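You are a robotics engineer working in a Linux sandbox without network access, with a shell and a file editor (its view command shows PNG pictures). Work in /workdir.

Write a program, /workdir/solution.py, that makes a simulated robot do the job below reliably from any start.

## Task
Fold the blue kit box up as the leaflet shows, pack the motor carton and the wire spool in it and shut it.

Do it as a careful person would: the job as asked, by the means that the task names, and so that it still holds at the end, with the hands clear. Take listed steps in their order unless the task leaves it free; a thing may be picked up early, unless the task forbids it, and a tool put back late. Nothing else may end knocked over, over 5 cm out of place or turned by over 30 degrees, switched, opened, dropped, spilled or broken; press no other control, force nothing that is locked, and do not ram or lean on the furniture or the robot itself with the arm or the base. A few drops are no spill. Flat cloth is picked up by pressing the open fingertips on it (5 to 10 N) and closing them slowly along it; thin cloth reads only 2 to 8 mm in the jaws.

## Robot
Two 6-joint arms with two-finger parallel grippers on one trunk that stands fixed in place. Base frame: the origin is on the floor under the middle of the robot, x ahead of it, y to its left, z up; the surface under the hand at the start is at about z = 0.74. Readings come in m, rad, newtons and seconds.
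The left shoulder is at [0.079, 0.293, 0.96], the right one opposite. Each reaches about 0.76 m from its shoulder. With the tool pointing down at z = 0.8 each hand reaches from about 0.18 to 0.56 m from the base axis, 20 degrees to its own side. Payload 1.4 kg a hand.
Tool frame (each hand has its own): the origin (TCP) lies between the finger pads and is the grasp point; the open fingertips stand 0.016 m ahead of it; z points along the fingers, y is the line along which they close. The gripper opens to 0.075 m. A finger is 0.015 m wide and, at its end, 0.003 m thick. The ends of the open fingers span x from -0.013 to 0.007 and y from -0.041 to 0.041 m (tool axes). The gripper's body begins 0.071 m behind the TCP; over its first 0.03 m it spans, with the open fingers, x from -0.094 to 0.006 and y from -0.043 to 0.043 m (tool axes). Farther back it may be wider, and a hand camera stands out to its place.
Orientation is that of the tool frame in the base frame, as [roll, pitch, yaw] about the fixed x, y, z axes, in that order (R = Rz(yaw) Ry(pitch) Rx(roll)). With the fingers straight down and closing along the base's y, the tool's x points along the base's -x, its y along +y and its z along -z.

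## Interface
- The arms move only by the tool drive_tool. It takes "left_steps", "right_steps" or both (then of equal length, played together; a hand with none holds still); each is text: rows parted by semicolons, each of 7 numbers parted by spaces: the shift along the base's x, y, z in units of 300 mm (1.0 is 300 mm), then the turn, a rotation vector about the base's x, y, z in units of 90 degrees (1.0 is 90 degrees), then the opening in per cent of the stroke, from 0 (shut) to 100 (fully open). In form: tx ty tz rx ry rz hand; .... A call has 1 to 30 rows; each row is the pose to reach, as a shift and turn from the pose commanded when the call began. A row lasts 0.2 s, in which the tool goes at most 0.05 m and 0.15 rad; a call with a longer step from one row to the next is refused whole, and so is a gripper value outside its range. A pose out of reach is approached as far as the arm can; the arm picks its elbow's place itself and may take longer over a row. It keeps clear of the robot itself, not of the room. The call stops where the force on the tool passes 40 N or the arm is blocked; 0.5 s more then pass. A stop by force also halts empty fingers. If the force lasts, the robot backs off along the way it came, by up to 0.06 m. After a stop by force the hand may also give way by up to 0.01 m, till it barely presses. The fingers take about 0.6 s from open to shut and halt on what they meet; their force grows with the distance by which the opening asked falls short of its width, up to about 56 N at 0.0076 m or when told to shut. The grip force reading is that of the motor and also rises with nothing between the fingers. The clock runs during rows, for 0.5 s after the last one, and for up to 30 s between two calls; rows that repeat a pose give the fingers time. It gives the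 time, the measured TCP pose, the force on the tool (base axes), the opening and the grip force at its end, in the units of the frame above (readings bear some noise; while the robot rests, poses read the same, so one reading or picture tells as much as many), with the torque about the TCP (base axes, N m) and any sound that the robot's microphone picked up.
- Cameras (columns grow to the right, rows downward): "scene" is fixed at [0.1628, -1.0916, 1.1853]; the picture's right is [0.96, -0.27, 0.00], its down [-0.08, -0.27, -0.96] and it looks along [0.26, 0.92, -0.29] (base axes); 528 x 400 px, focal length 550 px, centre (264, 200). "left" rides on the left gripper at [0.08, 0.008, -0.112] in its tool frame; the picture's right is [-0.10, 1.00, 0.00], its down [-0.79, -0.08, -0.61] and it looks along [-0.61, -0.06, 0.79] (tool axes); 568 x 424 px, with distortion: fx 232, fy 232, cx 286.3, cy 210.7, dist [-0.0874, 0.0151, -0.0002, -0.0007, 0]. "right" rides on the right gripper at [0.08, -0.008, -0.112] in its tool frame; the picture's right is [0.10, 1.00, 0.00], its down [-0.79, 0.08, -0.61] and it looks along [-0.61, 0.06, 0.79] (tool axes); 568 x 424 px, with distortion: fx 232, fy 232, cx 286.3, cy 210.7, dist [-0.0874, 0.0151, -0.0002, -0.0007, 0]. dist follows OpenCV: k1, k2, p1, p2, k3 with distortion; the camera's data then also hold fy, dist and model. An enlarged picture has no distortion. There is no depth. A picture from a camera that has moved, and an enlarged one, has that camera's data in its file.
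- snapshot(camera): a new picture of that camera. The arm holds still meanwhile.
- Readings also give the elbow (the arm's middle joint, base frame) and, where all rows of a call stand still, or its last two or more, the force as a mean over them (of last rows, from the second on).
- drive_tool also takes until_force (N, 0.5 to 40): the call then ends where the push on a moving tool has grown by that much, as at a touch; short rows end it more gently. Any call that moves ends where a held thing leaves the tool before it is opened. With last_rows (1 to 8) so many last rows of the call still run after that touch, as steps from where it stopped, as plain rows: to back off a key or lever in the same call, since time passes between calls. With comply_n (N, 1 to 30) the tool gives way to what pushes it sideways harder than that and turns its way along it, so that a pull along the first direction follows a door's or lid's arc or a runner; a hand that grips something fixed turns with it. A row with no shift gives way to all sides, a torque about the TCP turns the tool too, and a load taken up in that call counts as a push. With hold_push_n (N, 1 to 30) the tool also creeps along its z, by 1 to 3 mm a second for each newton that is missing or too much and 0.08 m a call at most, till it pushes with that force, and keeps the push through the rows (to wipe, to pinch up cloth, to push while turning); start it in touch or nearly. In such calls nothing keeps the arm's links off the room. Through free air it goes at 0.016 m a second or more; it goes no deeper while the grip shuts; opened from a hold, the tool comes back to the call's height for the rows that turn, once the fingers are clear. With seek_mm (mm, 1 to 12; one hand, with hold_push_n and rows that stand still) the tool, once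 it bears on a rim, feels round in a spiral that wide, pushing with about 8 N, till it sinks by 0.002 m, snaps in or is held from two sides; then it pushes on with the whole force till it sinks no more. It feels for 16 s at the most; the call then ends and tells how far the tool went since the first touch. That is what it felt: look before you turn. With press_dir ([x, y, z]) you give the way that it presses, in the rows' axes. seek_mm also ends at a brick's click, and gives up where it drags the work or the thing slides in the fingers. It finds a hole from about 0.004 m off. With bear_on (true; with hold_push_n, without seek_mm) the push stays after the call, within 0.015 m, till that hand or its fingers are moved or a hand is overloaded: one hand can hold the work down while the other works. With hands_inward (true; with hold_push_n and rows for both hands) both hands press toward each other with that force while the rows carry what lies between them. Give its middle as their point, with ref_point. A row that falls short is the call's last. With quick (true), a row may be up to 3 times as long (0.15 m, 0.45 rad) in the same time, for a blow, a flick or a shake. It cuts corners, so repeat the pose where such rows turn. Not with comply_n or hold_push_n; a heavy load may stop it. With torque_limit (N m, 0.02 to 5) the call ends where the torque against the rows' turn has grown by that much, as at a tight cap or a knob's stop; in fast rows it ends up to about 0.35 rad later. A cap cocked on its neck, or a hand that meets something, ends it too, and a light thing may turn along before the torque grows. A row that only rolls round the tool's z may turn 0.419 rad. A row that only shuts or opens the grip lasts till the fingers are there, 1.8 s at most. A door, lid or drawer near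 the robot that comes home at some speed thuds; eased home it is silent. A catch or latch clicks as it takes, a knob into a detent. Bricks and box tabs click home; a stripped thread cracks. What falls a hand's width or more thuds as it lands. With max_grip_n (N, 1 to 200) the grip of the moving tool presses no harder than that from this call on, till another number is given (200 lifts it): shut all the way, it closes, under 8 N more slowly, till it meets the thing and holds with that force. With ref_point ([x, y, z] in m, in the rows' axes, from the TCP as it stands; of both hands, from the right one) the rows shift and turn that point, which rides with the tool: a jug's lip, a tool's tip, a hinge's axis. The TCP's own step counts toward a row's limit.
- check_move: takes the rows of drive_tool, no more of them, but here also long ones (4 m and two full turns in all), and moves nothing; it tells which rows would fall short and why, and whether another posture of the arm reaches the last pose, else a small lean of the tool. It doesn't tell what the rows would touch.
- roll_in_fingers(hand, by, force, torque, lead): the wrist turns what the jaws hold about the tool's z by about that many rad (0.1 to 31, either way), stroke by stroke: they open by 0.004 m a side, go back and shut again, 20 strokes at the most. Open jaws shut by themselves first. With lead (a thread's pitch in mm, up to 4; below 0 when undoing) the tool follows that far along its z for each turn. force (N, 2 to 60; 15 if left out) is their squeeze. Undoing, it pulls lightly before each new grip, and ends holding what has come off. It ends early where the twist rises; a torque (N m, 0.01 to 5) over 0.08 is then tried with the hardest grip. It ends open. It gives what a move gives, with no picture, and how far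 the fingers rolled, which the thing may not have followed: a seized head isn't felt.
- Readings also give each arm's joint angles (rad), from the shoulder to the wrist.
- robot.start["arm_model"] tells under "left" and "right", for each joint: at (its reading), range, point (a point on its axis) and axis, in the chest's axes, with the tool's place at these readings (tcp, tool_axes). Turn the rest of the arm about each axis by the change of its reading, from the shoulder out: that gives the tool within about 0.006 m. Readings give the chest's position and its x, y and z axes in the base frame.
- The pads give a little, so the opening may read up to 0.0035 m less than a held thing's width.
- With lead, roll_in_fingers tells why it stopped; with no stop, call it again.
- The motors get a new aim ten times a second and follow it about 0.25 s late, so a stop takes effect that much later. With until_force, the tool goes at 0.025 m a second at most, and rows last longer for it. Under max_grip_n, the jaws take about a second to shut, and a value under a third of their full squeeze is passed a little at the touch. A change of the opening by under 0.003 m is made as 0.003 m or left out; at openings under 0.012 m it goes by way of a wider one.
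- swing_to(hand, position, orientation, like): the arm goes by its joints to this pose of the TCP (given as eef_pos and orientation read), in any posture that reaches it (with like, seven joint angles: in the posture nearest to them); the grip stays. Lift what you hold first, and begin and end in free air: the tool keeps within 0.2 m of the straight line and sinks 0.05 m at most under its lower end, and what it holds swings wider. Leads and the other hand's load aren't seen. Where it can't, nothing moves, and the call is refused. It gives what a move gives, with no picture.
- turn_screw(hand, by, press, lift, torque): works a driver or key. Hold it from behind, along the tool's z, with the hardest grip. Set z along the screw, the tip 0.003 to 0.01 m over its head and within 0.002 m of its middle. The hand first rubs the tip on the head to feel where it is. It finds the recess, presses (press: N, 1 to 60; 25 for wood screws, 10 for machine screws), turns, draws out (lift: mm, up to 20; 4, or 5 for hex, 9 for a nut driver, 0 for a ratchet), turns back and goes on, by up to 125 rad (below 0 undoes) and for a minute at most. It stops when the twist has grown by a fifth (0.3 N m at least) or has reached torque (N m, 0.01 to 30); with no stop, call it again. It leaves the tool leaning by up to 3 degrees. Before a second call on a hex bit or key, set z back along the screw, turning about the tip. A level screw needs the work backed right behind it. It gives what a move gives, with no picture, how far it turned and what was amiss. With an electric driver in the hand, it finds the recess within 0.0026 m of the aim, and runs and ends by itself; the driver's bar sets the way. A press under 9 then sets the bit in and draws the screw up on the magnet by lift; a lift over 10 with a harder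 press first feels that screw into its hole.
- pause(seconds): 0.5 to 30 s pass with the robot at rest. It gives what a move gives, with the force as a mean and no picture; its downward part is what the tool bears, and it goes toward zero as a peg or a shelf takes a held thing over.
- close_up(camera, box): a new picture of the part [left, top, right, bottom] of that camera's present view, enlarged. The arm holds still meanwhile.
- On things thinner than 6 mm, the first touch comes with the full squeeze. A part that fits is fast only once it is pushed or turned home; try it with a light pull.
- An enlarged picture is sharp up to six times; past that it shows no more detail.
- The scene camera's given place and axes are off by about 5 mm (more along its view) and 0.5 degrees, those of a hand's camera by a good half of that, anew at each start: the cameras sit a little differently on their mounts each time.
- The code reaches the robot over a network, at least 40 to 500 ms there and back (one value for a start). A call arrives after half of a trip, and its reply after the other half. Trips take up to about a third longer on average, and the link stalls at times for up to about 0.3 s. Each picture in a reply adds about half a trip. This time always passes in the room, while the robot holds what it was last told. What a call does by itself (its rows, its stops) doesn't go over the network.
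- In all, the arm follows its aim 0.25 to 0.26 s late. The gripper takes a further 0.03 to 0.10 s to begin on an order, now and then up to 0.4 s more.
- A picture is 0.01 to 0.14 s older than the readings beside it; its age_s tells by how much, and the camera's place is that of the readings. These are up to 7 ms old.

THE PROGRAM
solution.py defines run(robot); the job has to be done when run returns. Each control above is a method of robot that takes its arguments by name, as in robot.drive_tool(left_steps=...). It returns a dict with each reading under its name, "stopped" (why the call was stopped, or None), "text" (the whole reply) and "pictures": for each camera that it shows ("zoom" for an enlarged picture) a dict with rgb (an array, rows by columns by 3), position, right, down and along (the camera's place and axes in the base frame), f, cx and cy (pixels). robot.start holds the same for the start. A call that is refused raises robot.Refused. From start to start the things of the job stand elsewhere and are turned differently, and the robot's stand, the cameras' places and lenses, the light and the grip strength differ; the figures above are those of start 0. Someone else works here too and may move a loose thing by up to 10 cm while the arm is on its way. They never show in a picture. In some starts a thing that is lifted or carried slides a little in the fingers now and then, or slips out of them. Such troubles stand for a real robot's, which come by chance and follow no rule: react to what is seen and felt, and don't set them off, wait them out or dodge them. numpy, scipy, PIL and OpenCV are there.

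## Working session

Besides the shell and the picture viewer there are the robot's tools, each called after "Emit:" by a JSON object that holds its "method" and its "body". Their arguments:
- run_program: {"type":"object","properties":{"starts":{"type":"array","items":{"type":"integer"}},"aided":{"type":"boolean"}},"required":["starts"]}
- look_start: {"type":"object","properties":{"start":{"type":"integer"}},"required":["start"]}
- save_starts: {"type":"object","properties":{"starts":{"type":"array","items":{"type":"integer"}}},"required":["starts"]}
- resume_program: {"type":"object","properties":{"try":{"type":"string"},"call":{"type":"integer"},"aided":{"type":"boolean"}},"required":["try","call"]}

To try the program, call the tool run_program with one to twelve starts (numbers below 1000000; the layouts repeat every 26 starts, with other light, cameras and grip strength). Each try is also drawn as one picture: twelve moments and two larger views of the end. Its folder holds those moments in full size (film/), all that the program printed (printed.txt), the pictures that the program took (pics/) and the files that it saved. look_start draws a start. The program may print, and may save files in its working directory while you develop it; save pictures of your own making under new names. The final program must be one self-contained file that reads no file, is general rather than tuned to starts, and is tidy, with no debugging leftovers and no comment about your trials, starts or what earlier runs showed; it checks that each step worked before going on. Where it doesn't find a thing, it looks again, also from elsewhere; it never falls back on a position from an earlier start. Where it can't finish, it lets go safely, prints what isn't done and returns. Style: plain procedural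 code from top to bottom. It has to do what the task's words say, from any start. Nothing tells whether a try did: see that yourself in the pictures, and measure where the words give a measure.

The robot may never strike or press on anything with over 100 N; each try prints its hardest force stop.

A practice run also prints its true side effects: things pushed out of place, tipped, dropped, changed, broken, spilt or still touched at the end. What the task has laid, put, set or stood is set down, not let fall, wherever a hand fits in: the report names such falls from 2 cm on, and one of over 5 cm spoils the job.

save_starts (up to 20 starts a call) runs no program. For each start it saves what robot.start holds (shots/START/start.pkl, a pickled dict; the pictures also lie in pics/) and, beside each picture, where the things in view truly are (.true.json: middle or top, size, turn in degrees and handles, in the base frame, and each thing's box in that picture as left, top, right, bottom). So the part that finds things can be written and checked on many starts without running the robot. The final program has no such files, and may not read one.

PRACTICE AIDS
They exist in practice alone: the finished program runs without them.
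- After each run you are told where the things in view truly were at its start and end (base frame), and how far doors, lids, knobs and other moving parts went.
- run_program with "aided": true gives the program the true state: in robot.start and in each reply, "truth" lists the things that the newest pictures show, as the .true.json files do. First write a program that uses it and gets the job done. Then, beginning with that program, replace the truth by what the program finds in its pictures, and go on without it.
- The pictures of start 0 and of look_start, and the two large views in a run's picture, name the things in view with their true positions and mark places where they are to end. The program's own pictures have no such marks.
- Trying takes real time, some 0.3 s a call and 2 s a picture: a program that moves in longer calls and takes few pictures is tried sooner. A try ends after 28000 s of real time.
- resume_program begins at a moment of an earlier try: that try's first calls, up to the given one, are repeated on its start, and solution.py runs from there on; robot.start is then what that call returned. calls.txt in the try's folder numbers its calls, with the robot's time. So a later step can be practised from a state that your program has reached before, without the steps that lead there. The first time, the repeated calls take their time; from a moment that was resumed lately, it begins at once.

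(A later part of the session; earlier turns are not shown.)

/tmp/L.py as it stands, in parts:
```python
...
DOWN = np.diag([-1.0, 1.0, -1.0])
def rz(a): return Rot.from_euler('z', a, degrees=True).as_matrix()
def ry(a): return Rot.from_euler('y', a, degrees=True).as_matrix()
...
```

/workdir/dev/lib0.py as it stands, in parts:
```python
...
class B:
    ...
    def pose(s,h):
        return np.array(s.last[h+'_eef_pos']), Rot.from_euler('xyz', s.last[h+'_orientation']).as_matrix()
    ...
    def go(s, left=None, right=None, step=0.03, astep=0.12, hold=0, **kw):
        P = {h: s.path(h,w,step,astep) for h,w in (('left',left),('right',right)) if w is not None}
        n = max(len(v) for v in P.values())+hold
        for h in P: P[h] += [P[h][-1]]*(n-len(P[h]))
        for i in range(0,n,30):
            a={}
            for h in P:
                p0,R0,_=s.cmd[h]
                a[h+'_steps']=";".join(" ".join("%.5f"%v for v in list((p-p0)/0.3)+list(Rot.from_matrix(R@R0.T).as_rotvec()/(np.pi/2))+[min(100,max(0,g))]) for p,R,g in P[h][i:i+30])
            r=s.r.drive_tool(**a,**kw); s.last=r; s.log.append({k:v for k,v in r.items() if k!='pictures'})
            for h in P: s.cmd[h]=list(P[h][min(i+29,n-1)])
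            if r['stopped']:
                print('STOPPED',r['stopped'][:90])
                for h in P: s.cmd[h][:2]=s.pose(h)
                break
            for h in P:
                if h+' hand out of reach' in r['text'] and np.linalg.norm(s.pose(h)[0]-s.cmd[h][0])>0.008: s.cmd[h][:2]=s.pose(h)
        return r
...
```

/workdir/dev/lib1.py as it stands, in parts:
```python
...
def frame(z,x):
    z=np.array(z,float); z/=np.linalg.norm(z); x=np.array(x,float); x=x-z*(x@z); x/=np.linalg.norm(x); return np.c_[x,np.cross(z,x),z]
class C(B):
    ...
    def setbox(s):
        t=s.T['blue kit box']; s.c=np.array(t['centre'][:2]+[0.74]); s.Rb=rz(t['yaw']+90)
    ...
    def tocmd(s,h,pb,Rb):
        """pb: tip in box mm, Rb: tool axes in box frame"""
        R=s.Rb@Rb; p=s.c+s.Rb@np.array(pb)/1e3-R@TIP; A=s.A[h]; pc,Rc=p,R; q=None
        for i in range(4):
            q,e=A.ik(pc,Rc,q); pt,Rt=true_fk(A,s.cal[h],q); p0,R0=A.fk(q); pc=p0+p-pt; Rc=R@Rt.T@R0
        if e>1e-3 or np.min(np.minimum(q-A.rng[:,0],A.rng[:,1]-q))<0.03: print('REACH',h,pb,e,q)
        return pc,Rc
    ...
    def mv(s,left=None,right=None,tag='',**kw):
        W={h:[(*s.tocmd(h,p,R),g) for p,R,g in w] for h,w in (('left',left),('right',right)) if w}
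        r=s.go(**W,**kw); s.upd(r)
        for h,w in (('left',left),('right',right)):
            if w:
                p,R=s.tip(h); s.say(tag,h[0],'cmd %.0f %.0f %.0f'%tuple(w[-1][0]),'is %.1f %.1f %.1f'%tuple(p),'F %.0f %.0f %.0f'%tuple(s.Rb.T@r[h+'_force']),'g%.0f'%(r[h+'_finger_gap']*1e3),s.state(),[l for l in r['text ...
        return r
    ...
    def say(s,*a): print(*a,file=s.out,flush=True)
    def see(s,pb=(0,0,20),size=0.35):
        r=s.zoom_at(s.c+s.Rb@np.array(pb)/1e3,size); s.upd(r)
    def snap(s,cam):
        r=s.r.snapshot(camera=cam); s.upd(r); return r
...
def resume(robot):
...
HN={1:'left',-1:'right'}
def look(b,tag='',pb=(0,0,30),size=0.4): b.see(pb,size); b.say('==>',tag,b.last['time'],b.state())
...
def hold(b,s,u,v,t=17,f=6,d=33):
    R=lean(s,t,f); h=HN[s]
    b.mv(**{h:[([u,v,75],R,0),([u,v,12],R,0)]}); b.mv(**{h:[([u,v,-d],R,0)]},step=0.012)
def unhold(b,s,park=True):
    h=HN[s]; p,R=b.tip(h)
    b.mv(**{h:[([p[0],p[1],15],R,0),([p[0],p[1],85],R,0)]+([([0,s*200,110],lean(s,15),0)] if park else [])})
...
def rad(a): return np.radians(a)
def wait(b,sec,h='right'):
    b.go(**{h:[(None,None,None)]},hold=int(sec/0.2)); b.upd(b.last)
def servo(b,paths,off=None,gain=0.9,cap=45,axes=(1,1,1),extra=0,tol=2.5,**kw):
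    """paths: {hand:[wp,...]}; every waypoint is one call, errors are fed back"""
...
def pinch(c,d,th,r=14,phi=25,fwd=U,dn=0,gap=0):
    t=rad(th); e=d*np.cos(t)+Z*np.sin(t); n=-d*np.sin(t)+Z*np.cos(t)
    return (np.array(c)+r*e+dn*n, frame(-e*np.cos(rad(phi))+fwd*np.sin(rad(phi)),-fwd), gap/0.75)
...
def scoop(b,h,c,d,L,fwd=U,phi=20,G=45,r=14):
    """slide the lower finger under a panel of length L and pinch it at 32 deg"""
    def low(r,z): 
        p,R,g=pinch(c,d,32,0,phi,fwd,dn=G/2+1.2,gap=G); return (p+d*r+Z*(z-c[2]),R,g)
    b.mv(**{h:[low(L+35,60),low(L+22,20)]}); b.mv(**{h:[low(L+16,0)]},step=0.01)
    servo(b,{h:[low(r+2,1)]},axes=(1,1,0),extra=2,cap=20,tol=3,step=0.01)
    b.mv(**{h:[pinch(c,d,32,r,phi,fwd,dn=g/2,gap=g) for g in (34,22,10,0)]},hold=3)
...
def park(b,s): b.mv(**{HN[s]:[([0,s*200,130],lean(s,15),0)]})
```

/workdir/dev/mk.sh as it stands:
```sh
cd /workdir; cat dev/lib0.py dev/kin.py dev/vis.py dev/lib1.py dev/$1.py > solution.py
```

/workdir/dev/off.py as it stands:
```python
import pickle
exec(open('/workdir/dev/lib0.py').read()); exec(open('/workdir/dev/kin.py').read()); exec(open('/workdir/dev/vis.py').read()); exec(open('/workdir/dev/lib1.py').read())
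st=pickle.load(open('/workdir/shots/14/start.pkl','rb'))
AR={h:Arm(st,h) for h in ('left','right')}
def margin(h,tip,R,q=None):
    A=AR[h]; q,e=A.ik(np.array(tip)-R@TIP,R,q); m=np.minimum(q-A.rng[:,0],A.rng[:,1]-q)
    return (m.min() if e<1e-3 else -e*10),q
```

View /workdir/runs/024_start14/film.png

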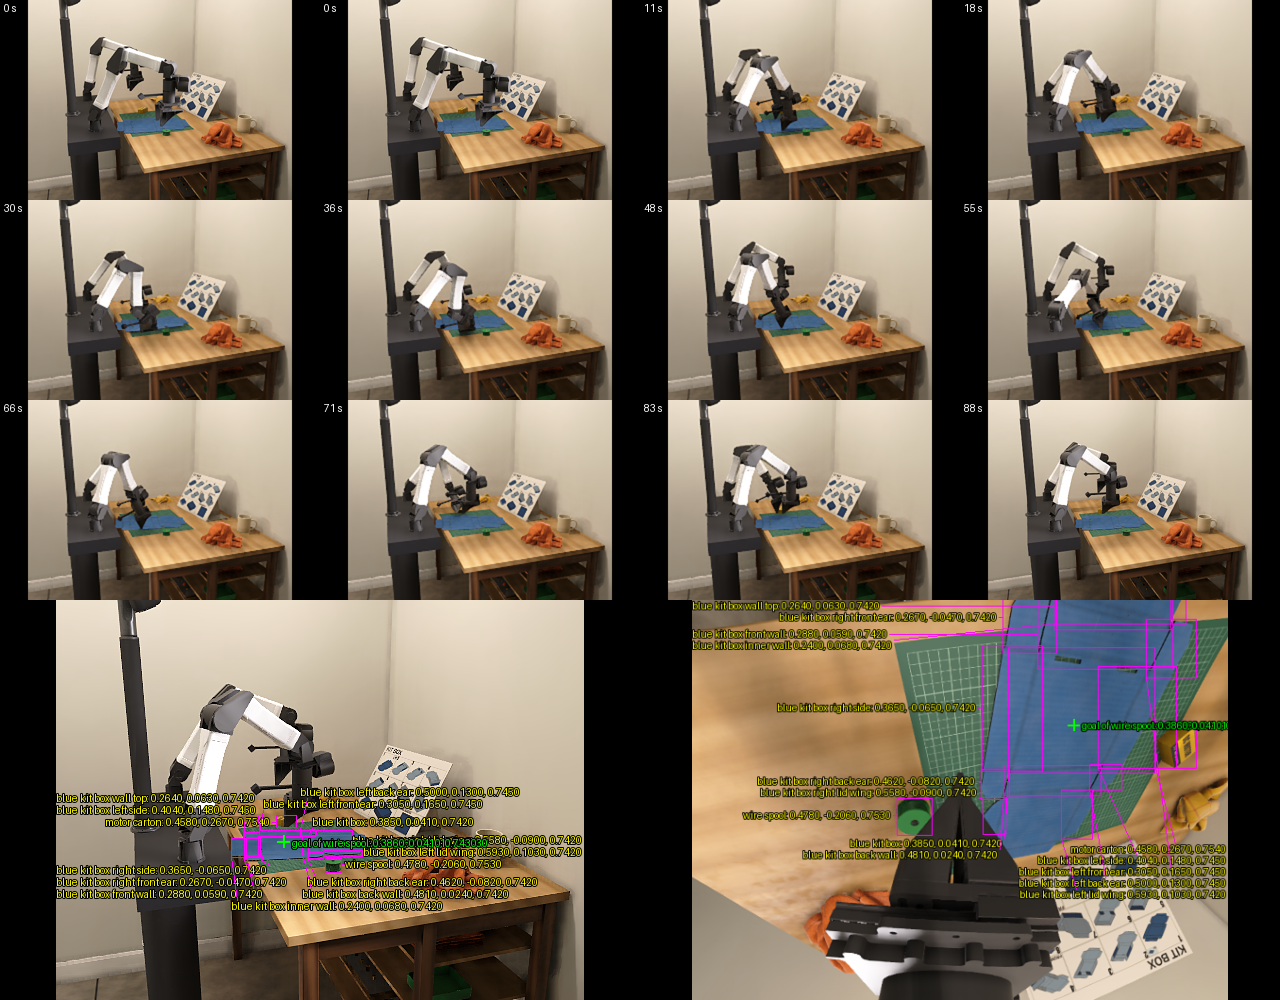

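```bash
cd /workdir; cat > dev/e20.py <<'E'
def run(robot):
    b=resume(robot)
    c=np.array([-20,-86.5,1.5]); d=-V; G=45
    def low(r,z): 
        p,R,g=pinch(c,d,32,0,20,U,dn=G/2+1.2,gap=G); return (p+d*r+Z*(z-c[2]),R,g)
    b.cmd['right'][:2]=b.tocmd('right',*low(59,0)[:2]); b.cmd['right'][2]=60
    for r in (52,46,42,38,34,30,26,20,16):
        x=b.mv(right=[low(r,1)],step=0.01)
        if x['stopped']: b.say(x['text']); break
        b.see((-20,-130,10),0.12)
    b.snap('right')
E
sh dev/mk.sh e20
```

```text
(no output)
```

Emit:
{"method": "resume_program", "body": {"try": "024_start14", "call": 20, "aided": true}}

```text
start 14: the program ran to its end; ended at 45 s after 20 calls; force stops 0; side effects: kit box right side is still touched; kit box left side is still touched; picture: runs/025_start14/film.png
truly, at the start (base frame, m): blue kit box middle [0.386, -0.01, 0.741], turned -99.0 degrees; motor carton middle [0.458, 0.267, 0.754], turned 42.0 degrees; blue kit box inside top [0.388, -0.01, 0.743], turned -99.0 degrees; wire spool middle [0.478, -0.206, 0.753], turned -111.0 degrees; blue kit box left front ear middle [0.304, 0.112, 0.741], turned to -0.0 degrees (shut 90.0, open 0.0); blue kit box left side middle [0.403, 0.097, 0.741], turned to 0.0 degrees (shut 90.0, open 0.0); blue kit box left back ear middle [0.499, 0.081, 0.741], turned to 0.0 degrees (shut 90.0, open 0.0); blue kit box front wall middle [0.289, 0.005, 0.741], turned to -0.0 degrees (shut 90.0, open 0.0); blue kit box wall top middle [0.264, 0.009, 0.741], turned to -0.0 degrees (shut 90.0, open 0.0); blue kit box inner wall middle [0.24, 0.013, 0.741], turned to -0.0 degrees (shut 90.0, open 0.0); blue kit box back wall middle [0.483, -0.026, 0.741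], turned to -0.0 degrees (shut 90.0, open 0.0); blue kit box left lid wing middle [0.593, 0.056, 0.741], turned to 0.0 degrees (shut 90.0, open 0.0); blue kit box right front ear middle [0.27, -0.101, 0.741], turned to -0.0 degrees (shut 90.0, open 0.0); blue kit box right side middle [0.369, -0.117, 0.741], turned to 0.0 degrees (shut 90.0, open 0.0); blue kit box lid middle [0.575, -0.04, 0.741], turned to 0.0 degrees (shut 90.0, open 0.0); blue kit box right back ear middle [0.465, -0.132, 0.741], turned to 0.0 degrees (shut 90.0, open 0.0)
truly, at the end (base frame, m): blue kit box middle [0.383, -0.004, 0.749], turned -94.0 degrees; motor carton middle [0.458, 0.267, 0.754], turned 42.0 degrees; blue kit box inside top [0.385, -0.004, 0.75], turned -94.0 degrees; wire spool middle [0.478, -0.206, 0.753], turned -111.0 degrees; blue kit box left side middle [0.39, 0.103, 0.741], turned to 4.6 degrees (shut 90.0, open 0.0); blue kit box right side middle [0.376, -0.112, 0.758], turned to 0.7 degrees (shut 90.0, open 0.0); blue kit box right front ear middle [0.276, -0.105, 0.758], turned to -0.2 degrees (shut 90.0, open 0.0); blue kit box left front ear middle [0.29, 0.11, 0.742], turned to 0.3 degrees (shut 90.0, open 0.0); blue kit box left back ear middle [0.488, 0.097, 0.742], turned to 0.2 degrees (shut 90.0, open 0.0); blue kit box right back ear middle [0.474, -0.118, 0.758], turned to -0.1 degrees (shut 90.0, open 0.0); blue kit box front wall middle [0.285, 0.002, 0.749], turned to 0.3 degrees (shut 90.0, open 0.0); blue kit box wall top middle [0.26, 0.004, 0.749], turned to -0.0 degrees (shut 90.0, open 0.0); blue kit box back wall middle [0.481, -0.011, 0.749], turned to 1.0 degrees (shut 90.0, open 0.0); blue kit box inner wall middle [0.236, 0.005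, 0.749], turned to -0.0 degrees (shut 90.0, open 0.0); blue kit box left lid wing middle [0.583, 0.081, 0.743], turned to 1.5 degrees (shut 90.0, open 0.0); blue kit box right lid wing middle [0.571, -0.115, 0.759], turned to 0.0 degrees (shut 90.0, open 0.0)
truly, parts that move: blue kit box left front ear turns from 90 (shut) to 0 (open) degrees: -0 at the start, -0 to 0.3 on the way, 0.3 at the end; blue kit box left side turns from 90 (shut) to 0 (open) degrees: 0 at the start, -0.1 to 4.6 on the way, 4.6 at the end; blue kit box left back ear turns from 90 (shut) to 0 (open) degrees: 0 at the start, 0 to 0.2 on the way, 0.2 at the end; blue kit box front wall turns from 90 (shut) to 0 (open) degrees: -0 at the start, -0 to 0.3 on the way, 0.3 at the end; blue kit box wall top turns from 90 (shut) to 0 (open) degrees: -0 at the start, -0 to -0 on the way, -0 at the end; blue kit box inner wall turns from 90 (shut) to 0 (open) degrees: -0 at the start, -0 to -0 on the way, -0 at the end; blue kit box back wall turns from 90 (shut) to 0 (open) degrees: -0 at the start, -0 to 1 on the way, 1 at the end; blue kit box left lid wing turns from 90 (shut) to 0 (open) degrees: 0 at the start, 0 to 1.5 on the way, 1.5 at the end
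```

```bash
cd /workdir; cut -c1-600 $(ls -d runs/* | tail -1)/log.txt; ls $(ls -d runs/* | tail -1)/pics/*.png
```

```text
 r cmd -20 -126 21 is -20.5 -127.2 23.2 F 0 -1 2 g44 box(0,0,y-4,t3) sideL=3 sideR=1 wingL=2 
 r cmd -20 -120 21 is -19.5 -121.7 23.2 F -1 -1 2 g44 box(0,0,y-4,t3) sideL=3 sideR=1 wingL=2 
 r cmd -20 -116 21 is -20.2 -117.1 23.1 F -2 -4 4 g44 box(0,0,y-4,t3) sideL=3 sideR=1 wingL=2 
 r cmd -20 -112 21 is -18.7 -114.6 23.3 F -1 -3 4 g44 box(0,0,y-4,t3) sideL=3 sideR=1 wingL=2 
 r cmd -20 -108 21 is -19.6 -108.7 23.4 F 1 -2 -0 g44 box(0,0,y-4,t3) sideL=3 sideR=1 wingL=2 
 r cmd -20 -104 21 is -19.2 -105.9 23.1 F -0 -1 2 g44 box(0,-1,y-4,t3) sideL=3 sideR=1 wingL=2 
 r cmd -20 -100 21 is -18.9 -101.3 23.2 F -0 -2 3 g44 box(0,-1,y-4,t3) sideL=3 sideR=1 wingL=2 
 r cmd -20 -94 21 is -17.9 -96.0 23.4 F -1 -8 4 g44 box(0,0,y-4,t4) sideL=4 sideR=1 back=1 wingL=2 
 r cmd -20 -90 21 is -18.1 -91.9 23.2 F -1 -2 1 g44 box(0,0,y-4,t5) sideL=5 sideR=1 back=1 wingL=2 
runs/025_start14/pics/027_scene.png
runs/025_start14/pics/029_zoom.png
runs/025_start14/pics/031_zoom.png
runs/025_start14/pics/033_zoom.png
runs/025_start14/pics/036_zoom.png
runs/025_start14/pics/038_zoom.png
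runs/025_start14/pics/040_zoom.png
runs/025_start14/pics/042_zoom.png
runs/025_start14/pics/045_zoom.png
runs/025_start14/pics/047_zoom.png
runs/025_start14/pics/048_right.png
```

```bash
cd /workdir; cat > dev/e20.py <<'E'
def run(robot):
    b=resume(robot)
    c=np.array([-20,-86.5,1.5]); d=-V; G=45
    def low(r,z): 
        p,R,g=pinch(c,d,32,0,20,U,dn=G/2+1.2,gap=G); return (p+d*r+Z*(z-c[2]),R,g)
    b.cmd['right'][:2]=b.tocmd('right',*low(59,0)[:2]); b.cmd['right'][2]=60
    for z in (1,-2,4,1):
        x=b.mv(right=[low(16,z)],step=0.01)
        if x['stopped']: b.say(x['text']); break
        x=b.mv(right=[low(59,z)],step=0.01)
        if x['stopped']: b.say(x['text']); break
E
sh dev/mk.sh e20
```

```text
(no output)
```

Emit:
{"method": "resume_program", "body": {"try": "024_start14", "call": 20, "aided": true}}

```text
start 14: the program ran to its end; ended at 34 s after 2 calls; force stops 1, the hardest at 40 N; side effects: kit box left side is still touched; picture: runs/026_start14/film.png
truly, at the start (base frame, m): blue kit box middle [0.386, -0.01, 0.741], turned -99.0 degrees; motor carton middle [0.458, 0.267, 0.754], turned 42.0 degrees; blue kit box inside top [0.388, -0.01, 0.743], turned -99.0 degrees; wire spool middle [0.478, -0.206, 0.753], turned -111.0 degrees; blue kit box left front ear middle [0.304, 0.112, 0.741], turned to -0.0 degrees (shut 90.0, open 0.0); blue kit box left side middle [0.403, 0.097, 0.741], turned to 0.0 degrees (shut 90.0, open 0.0); blue kit box left back ear middle [0.499, 0.081, 0.741], turned to 0.0 degrees (shut 90.0, open 0.0); blue kit box front wall middle [0.289, 0.005, 0.741], turned to -0.0 degrees (shut 90.0, open 0.0); blue kit box wall top middle [0.264, 0.009, 0.741], turned to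 -0.0 degrees (shut 90.0, open 0.0); blue kit box inner wall middle [0.24, 0.013, 0.741], turned to -0.0 degrees (shut 90.0, open 0.0); blue kit box back wall middle [0.483, -0.026, 0.741], turned to -0.0 degrees (shut 90.0, open 0.0); blue kit box left lid wing middle [0.593, 0.056, 0.741], turned to 0.0 degrees (shut 90.0, open 0.0); blue kit box right front ear middle [0.27, -0.101, 0.741], turned to -0.0 degrees (shut 90.0, open 0.0); blue kit box right side middle [0.369, -0.117, 0.741], turned to 0.0 degrees (shut 90.0, open 0.0); blue kit box lid middle [0.575, -0.04, 0.741], turned to 0.0 degrees (shut 90.0, open 0.0); blue kit box right back ear middle [0.465, -0.132, 0.741], turned to 0.0 degrees (shut 90.0, open 0.0)
truly, at the end (base frame, m): blue kit box middle [0.383, -0.005, 0.742], turned -93.0 degrees; motor carton middle [0.458, 0.267, 0.754], turned 42.0 degrees; blue kit box inside top [0.385, -0.005, 0.743], turned -93.0 degrees; wire spool middle [0.478, -0.206, 0.753], turned -111.0 degrees; blue kit box left side middle [0.389, 0.103, 0.743], turned to 4.1 degrees (shut 90.0, open 0.0); blue kit box right side middle [0.377, -0.113, 0.742], turned to 0.7 degrees (shut 90.0, open 0.0); blue kit box right front ear middle [0.277, -0.108, 0.742], turned to -0.1 degrees (shut 90.0, open 0.0); blue kit box left front ear middle [0.289, 0.108, 0.743], turned to 0.3 degrees (shut 90.0, open 0.0); blue kit box left back ear middle [0.486, 0.097, 0.743], turned to 0.1 degrees (shut 90.0, open 0.0); blue kit box right back ear middle [0.474, -0.119, 0.742], turned to 0.1 degrees (shut 90.0, open 0.0); blue kit box front wall middle [0.285, 0.0, 0.742], turned to 0.3 degrees (shut 90.0, open 0.0); blue kit box back wall middle [0.481, -0.011, 0.742],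 turned to -0.0 degrees (shut 90.0, open 0.0); blue kit box wall top middle [0.26, 0.002, 0.742], turned to -0.0 degrees (shut 90.0, open 0.0); blue kit box inner wall middle [0.235, 0.003, 0.742], turned to -0.0 degrees (shut 90.0, open 0.0); blue kit box left lid wing middle [0.582, 0.082, 0.742], turned to 1.5 degrees (shut 90.0, open 0.0); blue kit box right lid wing middle [0.571, -0.114, 0.742], turned to 0.0 degrees (shut 90.0, open 0.0)
truly, parts that move: blue kit box left front ear turns from 90 (shut) to 0 (open) degrees: -0 at the start, -0 to 0.3 on the way, 0.3 at the end; blue kit box left side turns from 90 (shut) to 0 (open) degrees: 0 at the start, 0 to 4.1 on the way, 4.1 at the end; blue kit box left back ear turns from 90 (shut) to 0 (open) degrees: 0 at the start, 0 to 0.1 on the way, 0.1 at the end; blue kit box front wall turns from 90 (shut) to 0 (open) degrees: -0 at the start, -0 to 0.3 on the way, 0.3 at the end; blue kit box wall top turns from 90 (shut) to 0 (open) degrees: -0 at the start, -0 to -0 on the way, -0 at the end; blue kit box inner wall turns from 90 (shut) to 0 (open) degrees: -0 at the start, -0 to -0 on the way, -0 at the end; blue kit box back wall turns from 90 (shut) to 0 (open) degrees: -0 at the start, -0 to 0.5 on the way, -0 at the end; blue kit box left lid wing turns from 90 (shut) to 0 (open) degrees: 0 at the start, 0 to 1.5 on the way, 1.5 at the end
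STOPPED stopped in row 3 (right hand): the force on the tool passed its limit at 40 N (the reading
```

```bash
cd /workdir; cut -c1-700 $(ls -d runs/* | tail -1)/log.txt
```

```text
 r cmd -20 -90 21 is -19.0 -129.9 23.8 F 0 -1 -0 g44 box(0,-1,y-3,t0) sideL=4 sideR=1 wingL=2 
time: 33.5
left_eef_pos: [0.379, 0.1159, 0.7612]
left_orientation: [-2.639, 0.025, 3.138]
left_force: [0.6, -0.2, 1.0]
left_wrist_torque: [-0.01, 0.01, -0.01]
left_finger_gap: 0.0
left_grasp_force: 38.5
left_joint angles: [0.281, 0.689, 0.0, 1.932, 0.347, 1.096, 0.314]
left_elbow: [0.24, 0.248, 1.1641]
right_eef_pos: [0.347, -0.1441, 0.7696]
right_orientation: [2.093, 0.25, 2.782]
right_force: [0.4, -0.9, -0.4]
right_wrist_torque: [0.0, 0.0, 0.03]
right_finger_gap: 0.0445
right_grasp_force: 0.1
right_joint angles: [0.052, 0.677, 0.0, 2.621, -0.918, 0.731, 0.621]
right_elbow: [0.2452, -0.2901, 1.1661]
right joints allow a turn about the tool's z of: [1.396, -2.618]
chest position: [0.0001, 0.0, 0.9599]
chest axes: [[1.0, 0.0, 0.0], [0.0, 1.0, 0.0], [0.0, 0.0, 1.0]]
stops so far: 1, the hardest at 40 N
stopped in row 3 (right hand): the force on the tool passed its limit at 40 N (the readings are from after the stop); the commanded pose is now the measured one
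```

```bash
cd /workdir; python3 - <<'E'
s=open('dev/lib0.py').read()
s=s.replace("""                for h in P: s.cmd[h][:2]=s.pose(h)
                break""","""                for h in s.cmd: s.cmd[h][:2]=s.pose(h)
                break""")
open('dev/lib0.py','w').write(s)
s=open('dev/lib1.py').read()
s=s.replace("""b.mv(**{h:[low(L+16,0)]},step=0.01)
    servo(b,{h:[low(r+2,1)]},axes=(1,1,0),extra=2,cap=20,tol=3,step=0.01)""","""b.mv(**{h:[low(L+16,0)]},step=0.01); b.mv(**{h:[low(L+16,6)]})
    servo(b,{h:[low(r+2,5.5)]},axes=(1,1,0),extra=2,cap=20,tol=3,step=0.006)""")
s=s.replace("s.say(tag,h[0],'cmd","s.say(tag,'STOP' if r['stopped'] else '',h[0],'cmd")
open('dev/lib1.py','w').write(s)
E
sh dev/mk.sh e19
```

```text
(no output)
```

Emit:
{"method": "run_program", "body": {"starts": [14], "aided": true}}

```text
start 14: the program ran to its end; ended at 89 s after 53 calls; force stops 0; side effects: none; picture: runs/027_start14/film.png
truly, at the start (base frame, m): blue kit box middle [0.386, -0.01, 0.741], turned -99.0 degrees; motor carton middle [0.458, 0.267, 0.754], turned 42.0 degrees; blue kit box inside top [0.388, -0.01, 0.743], turned -99.0 degrees; wire spool middle [0.478, -0.206, 0.753], turned -111.0 degrees; blue kit box left front ear middle [0.304, 0.112, 0.741], turned to -0.0 degrees (shut 90.0, open 0.0); blue kit box left side middle [0.403, 0.097, 0.741], turned to 0.0 degrees (shut 90.0, open 0.0); blue kit box left back ear middle [0.499, 0.081, 0.741], turned to 0.0 degrees (shut 90.0, open 0.0); blue kit box front wall middle [0.289, 0.005, 0.741], turned to -0.0 degrees (shut 90.0, open 0.0); blue kit box wall top middle [0.264, 0.009, 0.741], turned to -0.0 degrees (shut 90.0, open 0.0); blue kit box inner wall middle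 [0.24, 0.013, 0.741], turned to -0.0 degrees (shut 90.0, open 0.0); blue kit box back wall middle [0.483, -0.026, 0.741], turned to -0.0 degrees (shut 90.0, open 0.0); blue kit box left lid wing middle [0.593, 0.056, 0.741], turned to 0.0 degrees (shut 90.0, open 0.0); blue kit box right front ear middle [0.27, -0.101, 0.741], turned to -0.0 degrees (shut 90.0, open 0.0); blue kit box right side middle [0.369, -0.117, 0.741], turned to 0.0 degrees (shut 90.0, open 0.0); blue kit box lid middle [0.575, -0.04, 0.741], turned to 0.0 degrees (shut 90.0, open 0.0); blue kit box right back ear middle [0.465, -0.132, 0.741], turned to 0.0 degrees (shut 90.0, open 0.0)
truly, at the end (base frame, m): blue kit box middle [0.381, -0.005, 0.742], turned -94.0 degrees; motor carton middle [0.458, 0.267, 0.754], turned 42.0 degrees; blue kit box inside top [0.383, -0.005, 0.743], turned -94.0 degrees; wire spool middle [0.478, -0.206, 0.753], turned -111.0 degrees; blue kit box left side middle [0.387, 0.086, 0.763], turned to 78.6 degrees (shut 90.0, open 0.0); blue kit box right side middle [0.375, -0.097, 0.762], turned to 74.0 degrees (shut 90.0, open 0.0); blue kit box left back ear middle [0.485, 0.08, 0.762], turned to -1.4 degrees (shut 90.0, open 0.0); blue kit box right back ear middle [0.473, -0.103, 0.762], turned to -0.1 degrees (shut 90.0, open 0.0); blue kit box left front ear middle [0.287, 0.093, 0.762], turned to -0.9 degrees (shut 90.0, open 0.0); blue kit box right front ear middle [0.275, -0.091, 0.762], turned to -1.2 degrees (shut 90.0, open 0.0); blue kit box left lid wing middle [0.582, 0.08, 0.742], turned to 1.4 degrees (shut 90.0, open 0.0); blue kit box right lid wing middle [0.568, -0.116, 0.742], turned to 0.5 degrees (shut 90.0, open 0.0); blue kit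 box back wall middle [0.479, -0.011, 0.742], turned to -0.0 degrees (shut 90.0, open 0.0); blue kit box front wall middle [0.283, 0.002, 0.742], turned to 1.1 degrees (shut 90.0, open 0.0); blue kit box wall top middle [0.258, 0.004, 0.742], turned to 1.4 degrees (shut 90.0, open 0.0); blue kit box inner wall middle [0.234, 0.005, 0.744], turned to 0.6 degrees (shut 90.0, open 0.0)
truly, parts that move: blue kit box left front ear turns from 90 (shut) to 0 (open) degrees: -0 at the start, -3.3 to 1.3 on the way, -0.9 at the end; blue kit box left side turns from 90 (shut) to 0 (open) degrees: 0 at the start, -0.1 to 135.7 on the way, 78.6 at the end; blue kit box left back ear turns from 90 (shut) to 0 (open) degrees: 0 at the start, -1.8 to 0.1 on the way, -1.4 at the end; blue kit box front wall turns from 90 (shut) to 0 (open) degrees: -0 at the start, -0 to 2.5 on the way, 1.1 at the end; blue kit box wall top turns from 90 (shut) to 0 (open) degrees: -0 at the start, -0 to 1.4 on the way, 1.4 at the end; blue kit box inner wall turns from 90 (shut) to 0 (open) degrees: -0 at the start, -0 to 0.6 on the way, 0.6 at the end; blue kit box back wall turns from 90 (shut) to 0 (open) degrees: -0 at the start, -1.7 to 9.5 on the way, -0 at the end; blue kit box left lid wing turns from 90 (shut) to 0 (open) degrees: 0 at the start, 0 to 3.1 on the way, 1.4 at the end
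```

```bash
cd /workdir; cut -c1-170 $(ls -d runs/* | tail -1)/log.txt | tail -n +26
```

```text
  r cmd -20 -133 20 is -20.5 -133.0 23.1 F -1 -2 4 g44 box(0,0,y-4,t2) sideL=2 wingL=2 sideR=1 
  r cmd -20 -133 26 is -20.2 -132.9 25.7 F -0 -0 -3 g44 box(0,0,y-4,t2) sideL=2 wingL=2 sideR=1 
  r cmd -20 -90 26 is -20.3 -93.2 24.3 F -1 -1 2 g44 box(0,0,y-4,t5) sideL=5 back=1 wingL=2 sideR=1 
  r cmd -20 -87 26 is -20.4 -89.7 24.7 F -1 -1 1 g44 box(0,0,y-4,t5) sideL=5 back=1 wingL=2 sideR=1 
  r cmd -20 -98 9 is -19.4 -91.9 17.2 F -0 3 2 g3 box(0,0,y-4,t4) sideL=4 front=1 back=1 wingL=2 sideR=25 
==> pinched 37.2 box(0,0,y-4,t4) sideL=4 front=1 back=1 wingL=2 sideR=25
  r cmd -20 -58 116 is -25.2 -56.1 113.4 F -0 -2 -1 g3 box(-3,14,y-6,t37) sideL=34 front=1 back=10 wingL=3 sideR=31 
==> tilted 42.0 box(-3,14,y-6,t37) sideL=34 front=1 back=10 wingL=3 sideR=31
  l cmd 0 200 110 is -1.2 199.8 111.4 F -3 -1 -0 g0 box(-2,16,y-6,t34) sideL=20 front=1 back=1 wingL=3 sideR=35 lid=1 
  r cmd -20 -89 15 is -20.1 -84.7 19.0 F -0 -1 2 g3 box(1,2,y-5,t4) fearL=1 sideL=16 front=2 back=-1 wingL=3 sideR=74 
==> down 46.9 box(1,2,y-5,t4) fearL=1 sideL=16 front=2 back=-1 wingL=3 sideR=74
  r cmd -20 -76 9 is -18.7 -73.3 16.3 F 1 -2 4 g3 box(0,9,y-3,t3) fearL=1 sideL=16 front=1 back=-1 wingL=3 fearR=-1 sideR=129 
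==> over 53.7 box(0,9,y-3,t3) fearL=1 sideL=16 front=1 back=-1 wingL=3 fearR=-1 sideR=129
  r cmd -20 -89 13 is -21.9 -87.4 11.5 F 1 -1 -0 g3 box(-2,-1,y-4,t1) fearL=1 sideL=16 front=1 back=-1 wingL=3 fearR=-1 sideR=79 
==> back 56.5 box(-2,-1,y-4,t1) fearL=1 sideL=16 front=1 back=-1 wingL=3 fearR=-1 sideR=79
  l cmd -20 139 40 is -18.7 136.8 43.8 F 0 1 1 g44 box(0,0,y-4,t1) fearL=1 sideL=16 front=1 back=-1 wingL=1 fearR=-1 sideR=79 
  l cmd -20 133 20 is -21.2 133.0 22.4 F -2 0 -0 g44 box(0,0,y-4,t1) fearL=1 sideL=16 front=1 back=-1 wingL=1 fearR=-1 sideR=79 
  l cmd -20 133 26 is -20.8 132.9 25.9 F 1 -0 -3 g44 box(0,0,y-4,t1) fearL=1 sideL=16 front=1 back=-1 wingL=1 fearR=-1 sideR=79 
  l cmd -20 90 26 is -18.2 93.0 25.0 F -1 0 0 g44 box(1,-2,y-5,t1) fearL=1 sideL=16 front=1 back=-2 wingL=1 fearR=-1 sideR=81 
  l cmd -22 87 26 is -20.2 89.9 25.0 F 0 1 -1 g44 box(0,-2,y-5,t2) fearL=1 sideL=16 front=1 back=-2 wingL=1 fearR=-1 sideR=82 
  l cmd -20 98 9 is -20.7 95.1 13.2 F -1 -1 1 g2 box(0,0,y-5,t2) fearL=1 sideL=29 front=1 back=-1 wingL=1 fearR=-1 sideR=82 
==> pinchedL 67.4 box(0,0,y-5,t2) fearL=1 sideL=29 front=1 back=-1 wingL=1 fearR=-1 sideR=82
  r cmd -20 -89 15 is -20.2 -87.8 13.8 F 0 1 -0 g24 box(-0,1,y-5,t3) fearL=1 sideL=28 front=1 wingL=1 fearR=-1 sideR=74 
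  r cmd -20 -100 79 is -22.0 -98.9 76.8 F -0 -0 -2 g24 box(-0,1,y-5,t3) fearL=1 sideL=28 front=1 wingL=1 fearR=-1 sideR=74 
  r cmd 0 -200 130 is 0.8 -198.4 127.5 F -3 -1 1 g0 box(-0,1,y-5,t3) fearL=1 sideL=28 front=1 wingL=1 fearR=-1 sideR=74 
==> released 72.1 box(-0,1,y-5,t3) fearL=1 sideL=28 front=1 wingL=1 fearR=-1 sideR=74
  l cmd -20 76 9 is -21.6 75.9 12.4 F -0 1 2 g2 box(-4,-6,y-8,t3) fearL=-3 sideL=136 bearL=-2 front=2 top=1 back=-1 wingL=1 fearR=-1 sideR=74 lid=-1 
==> over 81.3 box(-4,-6,y-8,t3) fearL=-3 sideL=136 bearL=-2 front=2 top=1 back=-1 wingL=1 fearR=-1 sideR=74 lid=-1
  l cmd -20 89 13 is -23.6 91.9 14.3 F 2 2 6 g2 box(-1,4,y-4,t3) fearL=-1 sideL=81 bearL=-1 front=2 top=1 back=-2 wingL=1 fearR=-1 sideR=74 lid=-1 
==> back 84.1 box(-1,4,y-4,t3) fearL=-1 sideL=81 bearL=-1 front=2 top=1 back=-2 wingL=1 fearR=-1 sideR=74 lid=-1
  l cmd -20 89 15 is -20.9 90.2 14.6 F 1 -1 1 g24 box(-1,4,y-4,t0) fearL=-1 sideL=79 bearL=-1 front=1 top=1 wingL=1 fearR=-1 sideR=74 
  l cmd -20 100 79 is -21.1 99.1 75.3 F 1 -0 -1 g24 box(-1,4,y-4,t0) fearL=-1 sideL=79 bearL=-1 front=1 top=1 wingL=1 fearR=-1 sideR=74 
  l cmd 0 200 130 is -1.1 200.0 130.8 F 3 -1 1 g0 box(-1,4,y-4,t0) fearL=-1 sideL=79 bearL=-1 front=1 top=1 wingL=1 fearR=-1 sideR=74 
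==> released 88.7 box(-1,4,y-4,t0) fearL=-1 sideL=79 bearL=-1 front=1 top=1 wingL=1 fearR=-1 sideR=74
```

```bash
cd /workdir; cat >> dev/lib1.py <<'E'
def wedge(hd,tilt=0,tdir=0):
    """tool down, wedge heading hd, leaning tilt deg toward heading tdir"""
    return rz(tdir)@ry(-tilt)@rz(-tdir)@rz(hd)@DOWN
def ear(b,s,e,amax=152,side=78):
    h=HN[s]; z=16; c=np.array([e*73.5,s*(86.5+26/np.tan(rad(side))),z])
    R=wedge(-s*125) if e<0 else wedge(0,10,0)
    def P(a,r=32,n=6): return (c+r*np.array([e*np.cos(rad(a)),-s*np.sin(rad(a)),0])+n*np.array([e*np.sin(rad(a)),s*np.cos(rad(a)),0]),R,0)
    p0=P(0,22,40)[0] if e<0 else P(0,22,18)[0]
    b.mv(**{h:[(p0+70*Z,R,0),(p0,R,0)]})
    b.mv(**{h:[P(a,r) for a,r in ((30,24),(55,26),(75,30),(95,32),(115,32),(135,32))]},step=0.012); look(b,'ear 135')
    off=servo(b,{h:[P(amax)]},extra=3,cap=20,tol=1.5); wait(b,2,h); look(b,'ear over')
    b.mv(**{h:[P(a) for a in (130,105,80)]+[(P(80)[0]+70*Z,R,0)]}); look(b,'ear')
E
cat > dev/e21.py <<'E'
def run(robot):
    b=resume(robot)
    hold(b,-1,30,-45,d=18); ear(b,1,-1); park(b,1); unhold(b,-1); b.setbox()
    hold(b,1,30,45,d=18); ear(b,-1,-1); park(b,-1); unhold(b,1); look(b,'end')
E
sh dev/mk.sh e21
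```

```text
(no output)
```

Emit:
{"method": "resume_program", "body": {"try": "027_start14", "call": 53, "aided": true}}

```text
start 14: the program ran to its end; ended at 148 s after 32 calls; force stops 0; side effects: none; picture: runs/028_start14/film.png
truly, at the start (base frame, m): blue kit box middle [0.386, -0.01, 0.741], turned -99.0 degrees; motor carton middle [0.458, 0.267, 0.754], turned 42.0 degrees; blue kit box inside top [0.388, -0.01, 0.743], turned -99.0 degrees; wire spool middle [0.478, -0.206, 0.753], turned -111.0 degrees; blue kit box left front ear middle [0.304, 0.112, 0.741], turned to -0.0 degrees (shut 90.0, open 0.0); blue kit box left side middle [0.403, 0.097, 0.741], turned to 0.0 degrees (shut 90.0, open 0.0); blue kit box left back ear middle [0.499, 0.081, 0.741], turned to 0.0 degrees (shut 90.0, open 0.0); blue kit box front wall middle [0.289, 0.005, 0.741], turned to -0.0 degrees (shut 90.0, open 0.0); blue kit box wall top middle [0.264, 0.009, 0.741], turned to -0.0 degrees (shut 90.0, open 0.0); blue kit box inner wall middle [0.24, 0.013, 0.741], turned to -0.0 degrees (shut 90.0, open 0.0); blue kit box back wall middle [0.483, -0.026, 0.741], turned to -0.0 degrees (shut 90.0, open 0.0); blue kit box left lid wing middle [0.593, 0.056, 0.741], turned to 0.0 degrees (shut 90.0, open 0.0); blue kit box right front ear middle [0.27, -0.101, 0.741], turned to -0.0 degrees (shut 90.0, open 0.0); blue kit box right side middle [0.369, -0.117, 0.741], turned to 0.0 degrees (shut 90.0, open 0.0); blue kit box lid middle [0.575, -0.04, 0.741], turned to 0.0 degrees (shut 90.0, open 0.0); blue kit box right back ear middle [0.465, -0.132, 0.741], turned to 0.0 degrees (shut 90.0, open 0.0)
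truly, at the end (base frame, m): blue kit box middle [0.406, -0.004, 0.741], turned -95.0 degrees; motor carton middle [0.458, 0.267, 0.754], turned 42.0 degrees; blue kit box inside top [0.407, -0.004, 0.743], turned -95.0 degrees; wire spool middle [0.478, -0.206, 0.753], turned -111.0 degrees; blue kit box left side middle [0.413, 0.087, 0.763], turned to 78.4 degrees (shut 90.0, open 0.0); blue kit box left front ear middle [0.313, 0.092, 0.763], turned to 6.1 degrees (shut 90.0, open 0.0); blue kit box right side middle [0.398, -0.096, 0.762], turned to 74.2 degrees (shut 90.0, open 0.0); blue kit box left back ear middle [0.51, 0.079, 0.762], turned to -1.3 degrees (shut 90.0, open 0.0); blue kit box right back ear middle [0.496, -0.104, 0.762], turned to -0.2 degrees (shut 90.0, open 0.0); blue kit box right front ear middle [0.298, -0.086, 0.763], turned to 4.9 degrees (shut 90.0, open 0.0); blue kit box front wall middle [0.308, 0.004, 0.742], turned to 0.0 degrees (shut 90.0, open 0.0); blue kit box wall top middle [0.283, 0.006, 0.742], turned to 0.7 degrees (shut 90.0, open 0.0); blue kit box inner wall middle [0.258, 0.008, 0.742], turned to 1.4 degrees (shut 90.0, open 0.0); blue kit box back wall middle [0.504, -0.012, 0.742], turned to 0.0 degrees (shut 90.0, open 0.0); blue kit box right lid wing middle [0.591, -0.118, 0.742], turned to 0.5 degrees (shut 90.0, open 0.0); blue kit box left lid wing middle [0.607, 0.078, 0.742], turned to 1.3 degrees (shut 90.0, open 0.0)
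truly, parts that move: blue kit box left front ear turns from 90 (shut) to 0 (open) degrees: -0 at the start, -3.3 to 18.5 on the way, 6.1 at the end; blue kit box left side turns from 90 (shut) to 0 (open) degrees: 0 at the start, -0.1 to 135.7 on the way, 78.4 at the end; blue kit box left back ear turns from 90 (shut) to 0 (open) degrees: 0 at the start, -1.8 to 0.1 on the way, -1.3 at the end; blue kit box front wall turns from 90 (shut) to 0 (open) degrees: -0 at the start, -6.6 to 2.5 on the way, 0 at the end; blue kit box wall top turns from 90 (shut) to 0 (open) degrees: -0 at the start, -0 to 1.7 on the way, 0.7 at the end; blue kit box inner wall turns from 90 (shut) to 0 (open) degrees: -0 at the start, -0 to 3.4 on the way, 1.4 at the end; blue kit box back wall turns from 90 (shut) to 0 (open) degrees: -0 at the start, -1.7 to 9.5 on the way, 0 at the end; blue kit box left lid wing turns from 90 (shut) to 0 (open) degrees: 0 at the start, 0 to 3.1 on the way, 1.3 at the end
```

```bash
cd /workdir; cut -c1-170 $(ls -d runs/* | tail -1)/log.txt
```

```text
  r cmd 30 -45 12 is 29.0 -48.0 14.6 F -0 -0 2 g0 box(0,0,y-4,t0) sideL=79 sideR=74 bearL=-1 fearL=-1 fearR=-1 wingL=1 front=1 top=1 
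  r cmd 30 -45 -18 is 29.0 -46.9 2.6 F -2 -3 10 g0 box(0,0,y-4,t0) sideL=79 sideR=74 bearL=-1 fearL=-1 fearR=-1 wingL=1 front=1 top=1 
  l cmd -96 132 16 is -94.0 132.9 16.2 F -1 1 1 g0 box(-0,1,y-4,t0) sideL=79 sideR=74 bearL=-1 fearL=-1 fearR=-1 wingL=1 front=1 top=1 
  l cmd -55 65 16 is -89.1 94.1 18.3 F -7 3 4 g0 box(10,1,y-4,t1) sideL=107 sideR=74 bearL=-1 fearL=18 fearR=-1 wingL=1 back=1 front=-4 top=1 inner=2 
==> ear 135 101.2 box(10,1,y-4,t1) sideL=107 sideR=74 bearL=-1 fearL=18 fearR=-1 wingL=1 back=1 front=-4 top=1 inner=2
  l cmd -48 72 16 is -83.1 96.9 17.8 F -7 2 7 g0 box(15,2,y-4,t1) sideL=107 sideR=74 bearL=-1 fearL=18 fearR=-1 wingL=1 back=1 front=-4 top=1 inner=2 
  l cmd -32 60 15 is -82.7 96.1 18.1 F -10 6 6 g0 box(16,2,y-5,t1) sideL=109 sideR=74 bearL=-1 fearL=18 fearR=-1 wingL=1 back=1 front=-5 top=2 inner=2 
  l cmd -32 60 15 is -82.5 96.0 18.2 F -7 5 6 g0 box(16,2,y-5,t1) sideL=109 sideR=74 bearL=-1 fearL=18 fearR=-1 wingL=1 back=1 front=-5 top=2 inner=2 
  l cmd -32 60 15 is -82.3 95.6 18.3 F -7 4 5 g0 box(16,2,y-5,t1) sideL=110 sideR=74 bearL=-1 fearL=18 fearR=-1 wingL=1 back=1 front=-5 top=2 inner=3 
==> ear over 108.3 box(16,2,y-5,t1) sideL=110 sideR=74 bearL=-1 fearL=18 fearR=-1 wingL=1 back=1 front=-6 top=2 inner=3
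  l cmd -85 62 86 is -83.4 66.1 80.8 F -0 -0 -2 g0 box(12,-1,y-1,t0) sideL=79 sideR=74 bearL=-1 fearL=6 fearR=-1 wingL=1 top=1 inner=1 
==> ear 110.7 box(12,-1,y-1,t0) sideL=79 sideR=74 bearL=-1 fearL=6 fearR=-1 wingL=1 top=1 inner=1
  l cmd 0 200 130 is 0.1 201.1 128.3 F -2 -0 -0 g0 box(12,-1,y0,t0) sideL=79 sideR=74 bearL=-1 fearL=6 fearR=-1 wingL=1 top=1 inner=1 
  r cmd 0 -200 110 is -1.8 -198.8 110.3 F -3 0 -0 g0 box(12,-1,y0,t0) sideL=79 sideR=74 bearL=-1 fearL=6 fearR=-1 wingL=1 top=1 inner=1 
  l cmd 30 45 12 is 31.3 44.6 13.9 F -4 2 2 g0 box(0,0,y0,t0) sideL=79 sideR=74 bearL=-1 fearL=6 fearR=-1 wingL=1 top=1 inner=1 
  l cmd 30 45 -18 is 32.6 44.3 3.1 F -2 2 9 g0 box(0,0,y0,t0) sideL=79 sideR=74 bearL=-1 fearL=6 fearR=-1 wingL=1 top=1 inner=1 
  r cmd -96 -132 16 is -95.1 -133.5 17.2 F 0 -1 1 g0 box(0,0,y-1,t0) sideL=79 sideR=74 bearL=-1 fearL=6 fearR=-1 wingL=1 top=1 inner=1 
  r cmd -55 -65 16 is -86.7 -95.9 19.8 F -6 -3 3 g0 box(8,-2,y0,t1) sideL=78 sideR=106 bearL=-1 fearL=6 fearR=17 wingL=1 back=1 front=-4 top=1 inner=2 
==> ear 135 130.3 box(8,-2,y0,t1) sideL=78 sideR=106 bearL=-1 fearL=6 fearR=17 wingL=1 back=1 front=-4 top=1 inner=2
  r cmd -48 -72 16 is -85.4 -96.3 19.1 F -5 -1 7 g0 box(9,-2,y0,t1) sideL=78 sideR=106 bearL=-1 fearL=6 fearR=17 wingL=1 back=1 front=-3 top=1 inner=2 
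  r cmd -31 -61 15 is -74.5 -94.4 19.1 F -9 -6 4 g0 box(18,-2,y1,t1) sideL=78 sideR=112 bearL=-1 fearL=6 fearR=17 wingL=1 back=1 front=-6 top=2 inner=3 
  r cmd -32 -59 14 is -74.5 -93.8 19.2 F -6 -5 6 g0 box(19,-2,y1,t1) sideL=78 sideR=112 bearL=-1 fearL=6 fearR=17 wingL=1 back=2 front=-6 top=2 inner=3 
  r cmd -33 -59 14 is -74.1 -93.0 19.0 F -6 -5 5 g0 box(19,-2,y1,t2) sideL=78 sideR=114 bearL=-1 fearL=6 fearR=17 wingL=1 back=2 front=-7 top=2 inner=3 
==> ear over 137.4 box(19,-2,y1,t2) sideL=78 sideR=114 bearL=-1 fearL=6 fearR=17 wingL=1 back=2 front=-7 top=2 inner=3
  r cmd -85 -62 86 is -85.1 -65.6 87.5 F -0 1 -1 g0 box(13,3,y-5,t0) sideL=78 sideR=74 bearL=-1 fearL=6 fearR=5 wingL=1 top=1 inner=1 
==> ear 139.8 box(13,3,y-5,t0) sideL=78 sideR=74 bearL=-1 fearL=6 fearR=5 wingL=1 top=1 inner=1
  r cmd 0 -200 130 is -1.4 -202.9 133.2 F -3 0 -1 g0 box(13,3,y-5,t0) sideL=78 sideR=74 bearL=-1 fearL=6 fearR=5 wingL=1 top=1 inner=1 
  l cmd 0 200 110 is 1.0 200.9 107.4 F 3 -0 0 g0 box(13,3,y-5,t0) sideL=78 sideR=74 bearL=-1 fearL=6 fearR=5 wingL=1 top=1 inner=1 
==> end 147.7 box(13,3,y-5,t0) sideL=78 sideR=74 bearL=-1 fearL=6 fearR=5 wingL=1 top=1 inner=1
```

```bash
cd /workdir; cat >> dev/lib1.py <<'E'
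def earpose(s,e,a,side=80,r=20,z=14,gap=0,dn=0,phi=0):
    t=rad(side); up=np.array([0,s*np.cos(t),np.sin(t)]); inn=np.array([0,-s*np.sin(t),np.cos(t)])
    d=e*U*np.cos(rad(a))+inn*np.sin(rad(a)); n=-e*U*np.sin(rad(a))+inn*np.cos(rad(a))
    return (np.array([e*73.5,s*86.5,1.5])+up*z+d*r+n*dn,frame(-up*np.cos(rad(phi))+d*np.sin(rad(phi)),-d),gap/0.75)
E
cat > /tmp/t1.py <<'E'
exec(open('/workdir/dev/off.py').read())
for e in (-1,1):
 for x in (0.36,0.39):
  for side in (70,80,90):
   for phi in (0,-15):
    out=[]
    for a in (0,10,20,30,60,90,120,135,150,160):
        p,R,g=earpose(1,e,a,side,phi=phi)
        m,q=margin('left',np.array([x,0,0.74])+p/1e3,R,[-0.6,0.5,1.8,0.8,1.57,1.5*e*(1 if a<75 else -1)*(0 if 40<a<110 else 1)]); 
        m2,q=margin('left',np.array([x,0,0.74])+p/1e3,R)
        out.append('%5.2f'%max(m,m2))
    print(e,x,side,phi,*out)
E
python3 /tmp/t1.py
```

```text
-1 0.36 70 0 -0.63 -0.23  0.09  0.27  0.66  0.80  0.89  0.91  0.92  0.92
-1 0.36 70 -15 -0.24  0.09  0.29  0.47  0.77  1.01  0.86  0.82  0.81  0.81
-1 0.36 80 0 -0.48 -0.08  0.15  0.34  0.82  0.95  1.03  1.05  1.05  1.04
-1 0.36 80 -15 -0.15  0.14  0.33  0.51  0.95  0.83  0.70  0.67  0.67  0.68
-1 0.36 90 0 -0.33  0.03  0.22  0.40  0.91  0.93  0.89  0.89  0.89  0.90
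-1 0.36 90 -15 -0.05  0.18  0.38  0.56  0.84  0.64  0.52  0.50  0.51  0.54
-1 0.39 70 0 -0.80 -0.39  0.00  0.19  0.72  0.91  1.01  1.04  1.05  1.05
-1 0.39 70 -15 -0.45 -0.02  0.19  0.38  0.85  0.96  0.79  0.74  0.72  0.73
-1 0.39 80 0 -0.65 -0.25  0.07  0.26  0.78  1.05  1.00  0.99  0.99  1.00
-1 0.39 80 -15 -0.36  0.03  0.23  0.42  0.91  0.78  0.63  0.60  0.59  0.60
-1 0.39 90 0 -0.49 -0.10  0.14  0.33  0.84  0.88  0.84  0.83  0.83  0.84
-1 0.39 90 -15 -0.26  0.08  0.28  0.47  0.82  0.59  0.45  0.42  0.43  0.45
1 0.36 70 0  0.81  0.81  0.80  0.81  0.85  0.93  0.52  0.25 -0.05 -0.44
1 0.36 70 -15  0.27  0.23  0.22  0.24  0.43  0.70  0.64  0.39  0.12 -0.15
1 0.36 80 0  0.69  0.67  0.67  0.67  0.71  0.79  0.57  0.31  0.03 -0.32
1 0.36 80 -15  0.10 -0.07 -0.44 -0.10  0.22  0.53  0.69  0.43  0.15 -0.08
1 0.36 90 0  0.53  0.51  0.50  0.50  0.54  0.62  0.63  0.37  0.10 -0.18
1 0.36 90 -15 -0.11 -0.24 -0.29 -0.30 -0.10  0.31  0.66  0.48  0.20  0.00
1 0.39 70 0  0.70  0.69  0.68  0.69  0.75  0.84  0.48  0.21 -0.13 -0.52
1 0.39 70 -15 -0.10 -0.13 -0.13 -0.11  0.24  0.61  0.60  0.34  0.07 -0.24
1 0.39 80 0  0.56  0.54  0.54  0.54  0.59  0.70  0.53  0.27 -0.01 -0.40
1 0.39 80 -15 -0.20 -0.24 -0.25 -0.25 -0.09  0.42  0.64  0.38  0.10 -0.18
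1 0.39 90 0  0.38  0.36  0.34  0.33  0.40  0.52  0.59  0.33  0.06 -0.27
1 0.39 90 -15 -0.33 -0.37 -0.40 -0.40 -0.29  0.13  0.60  0.43  0.15 -0.11
```

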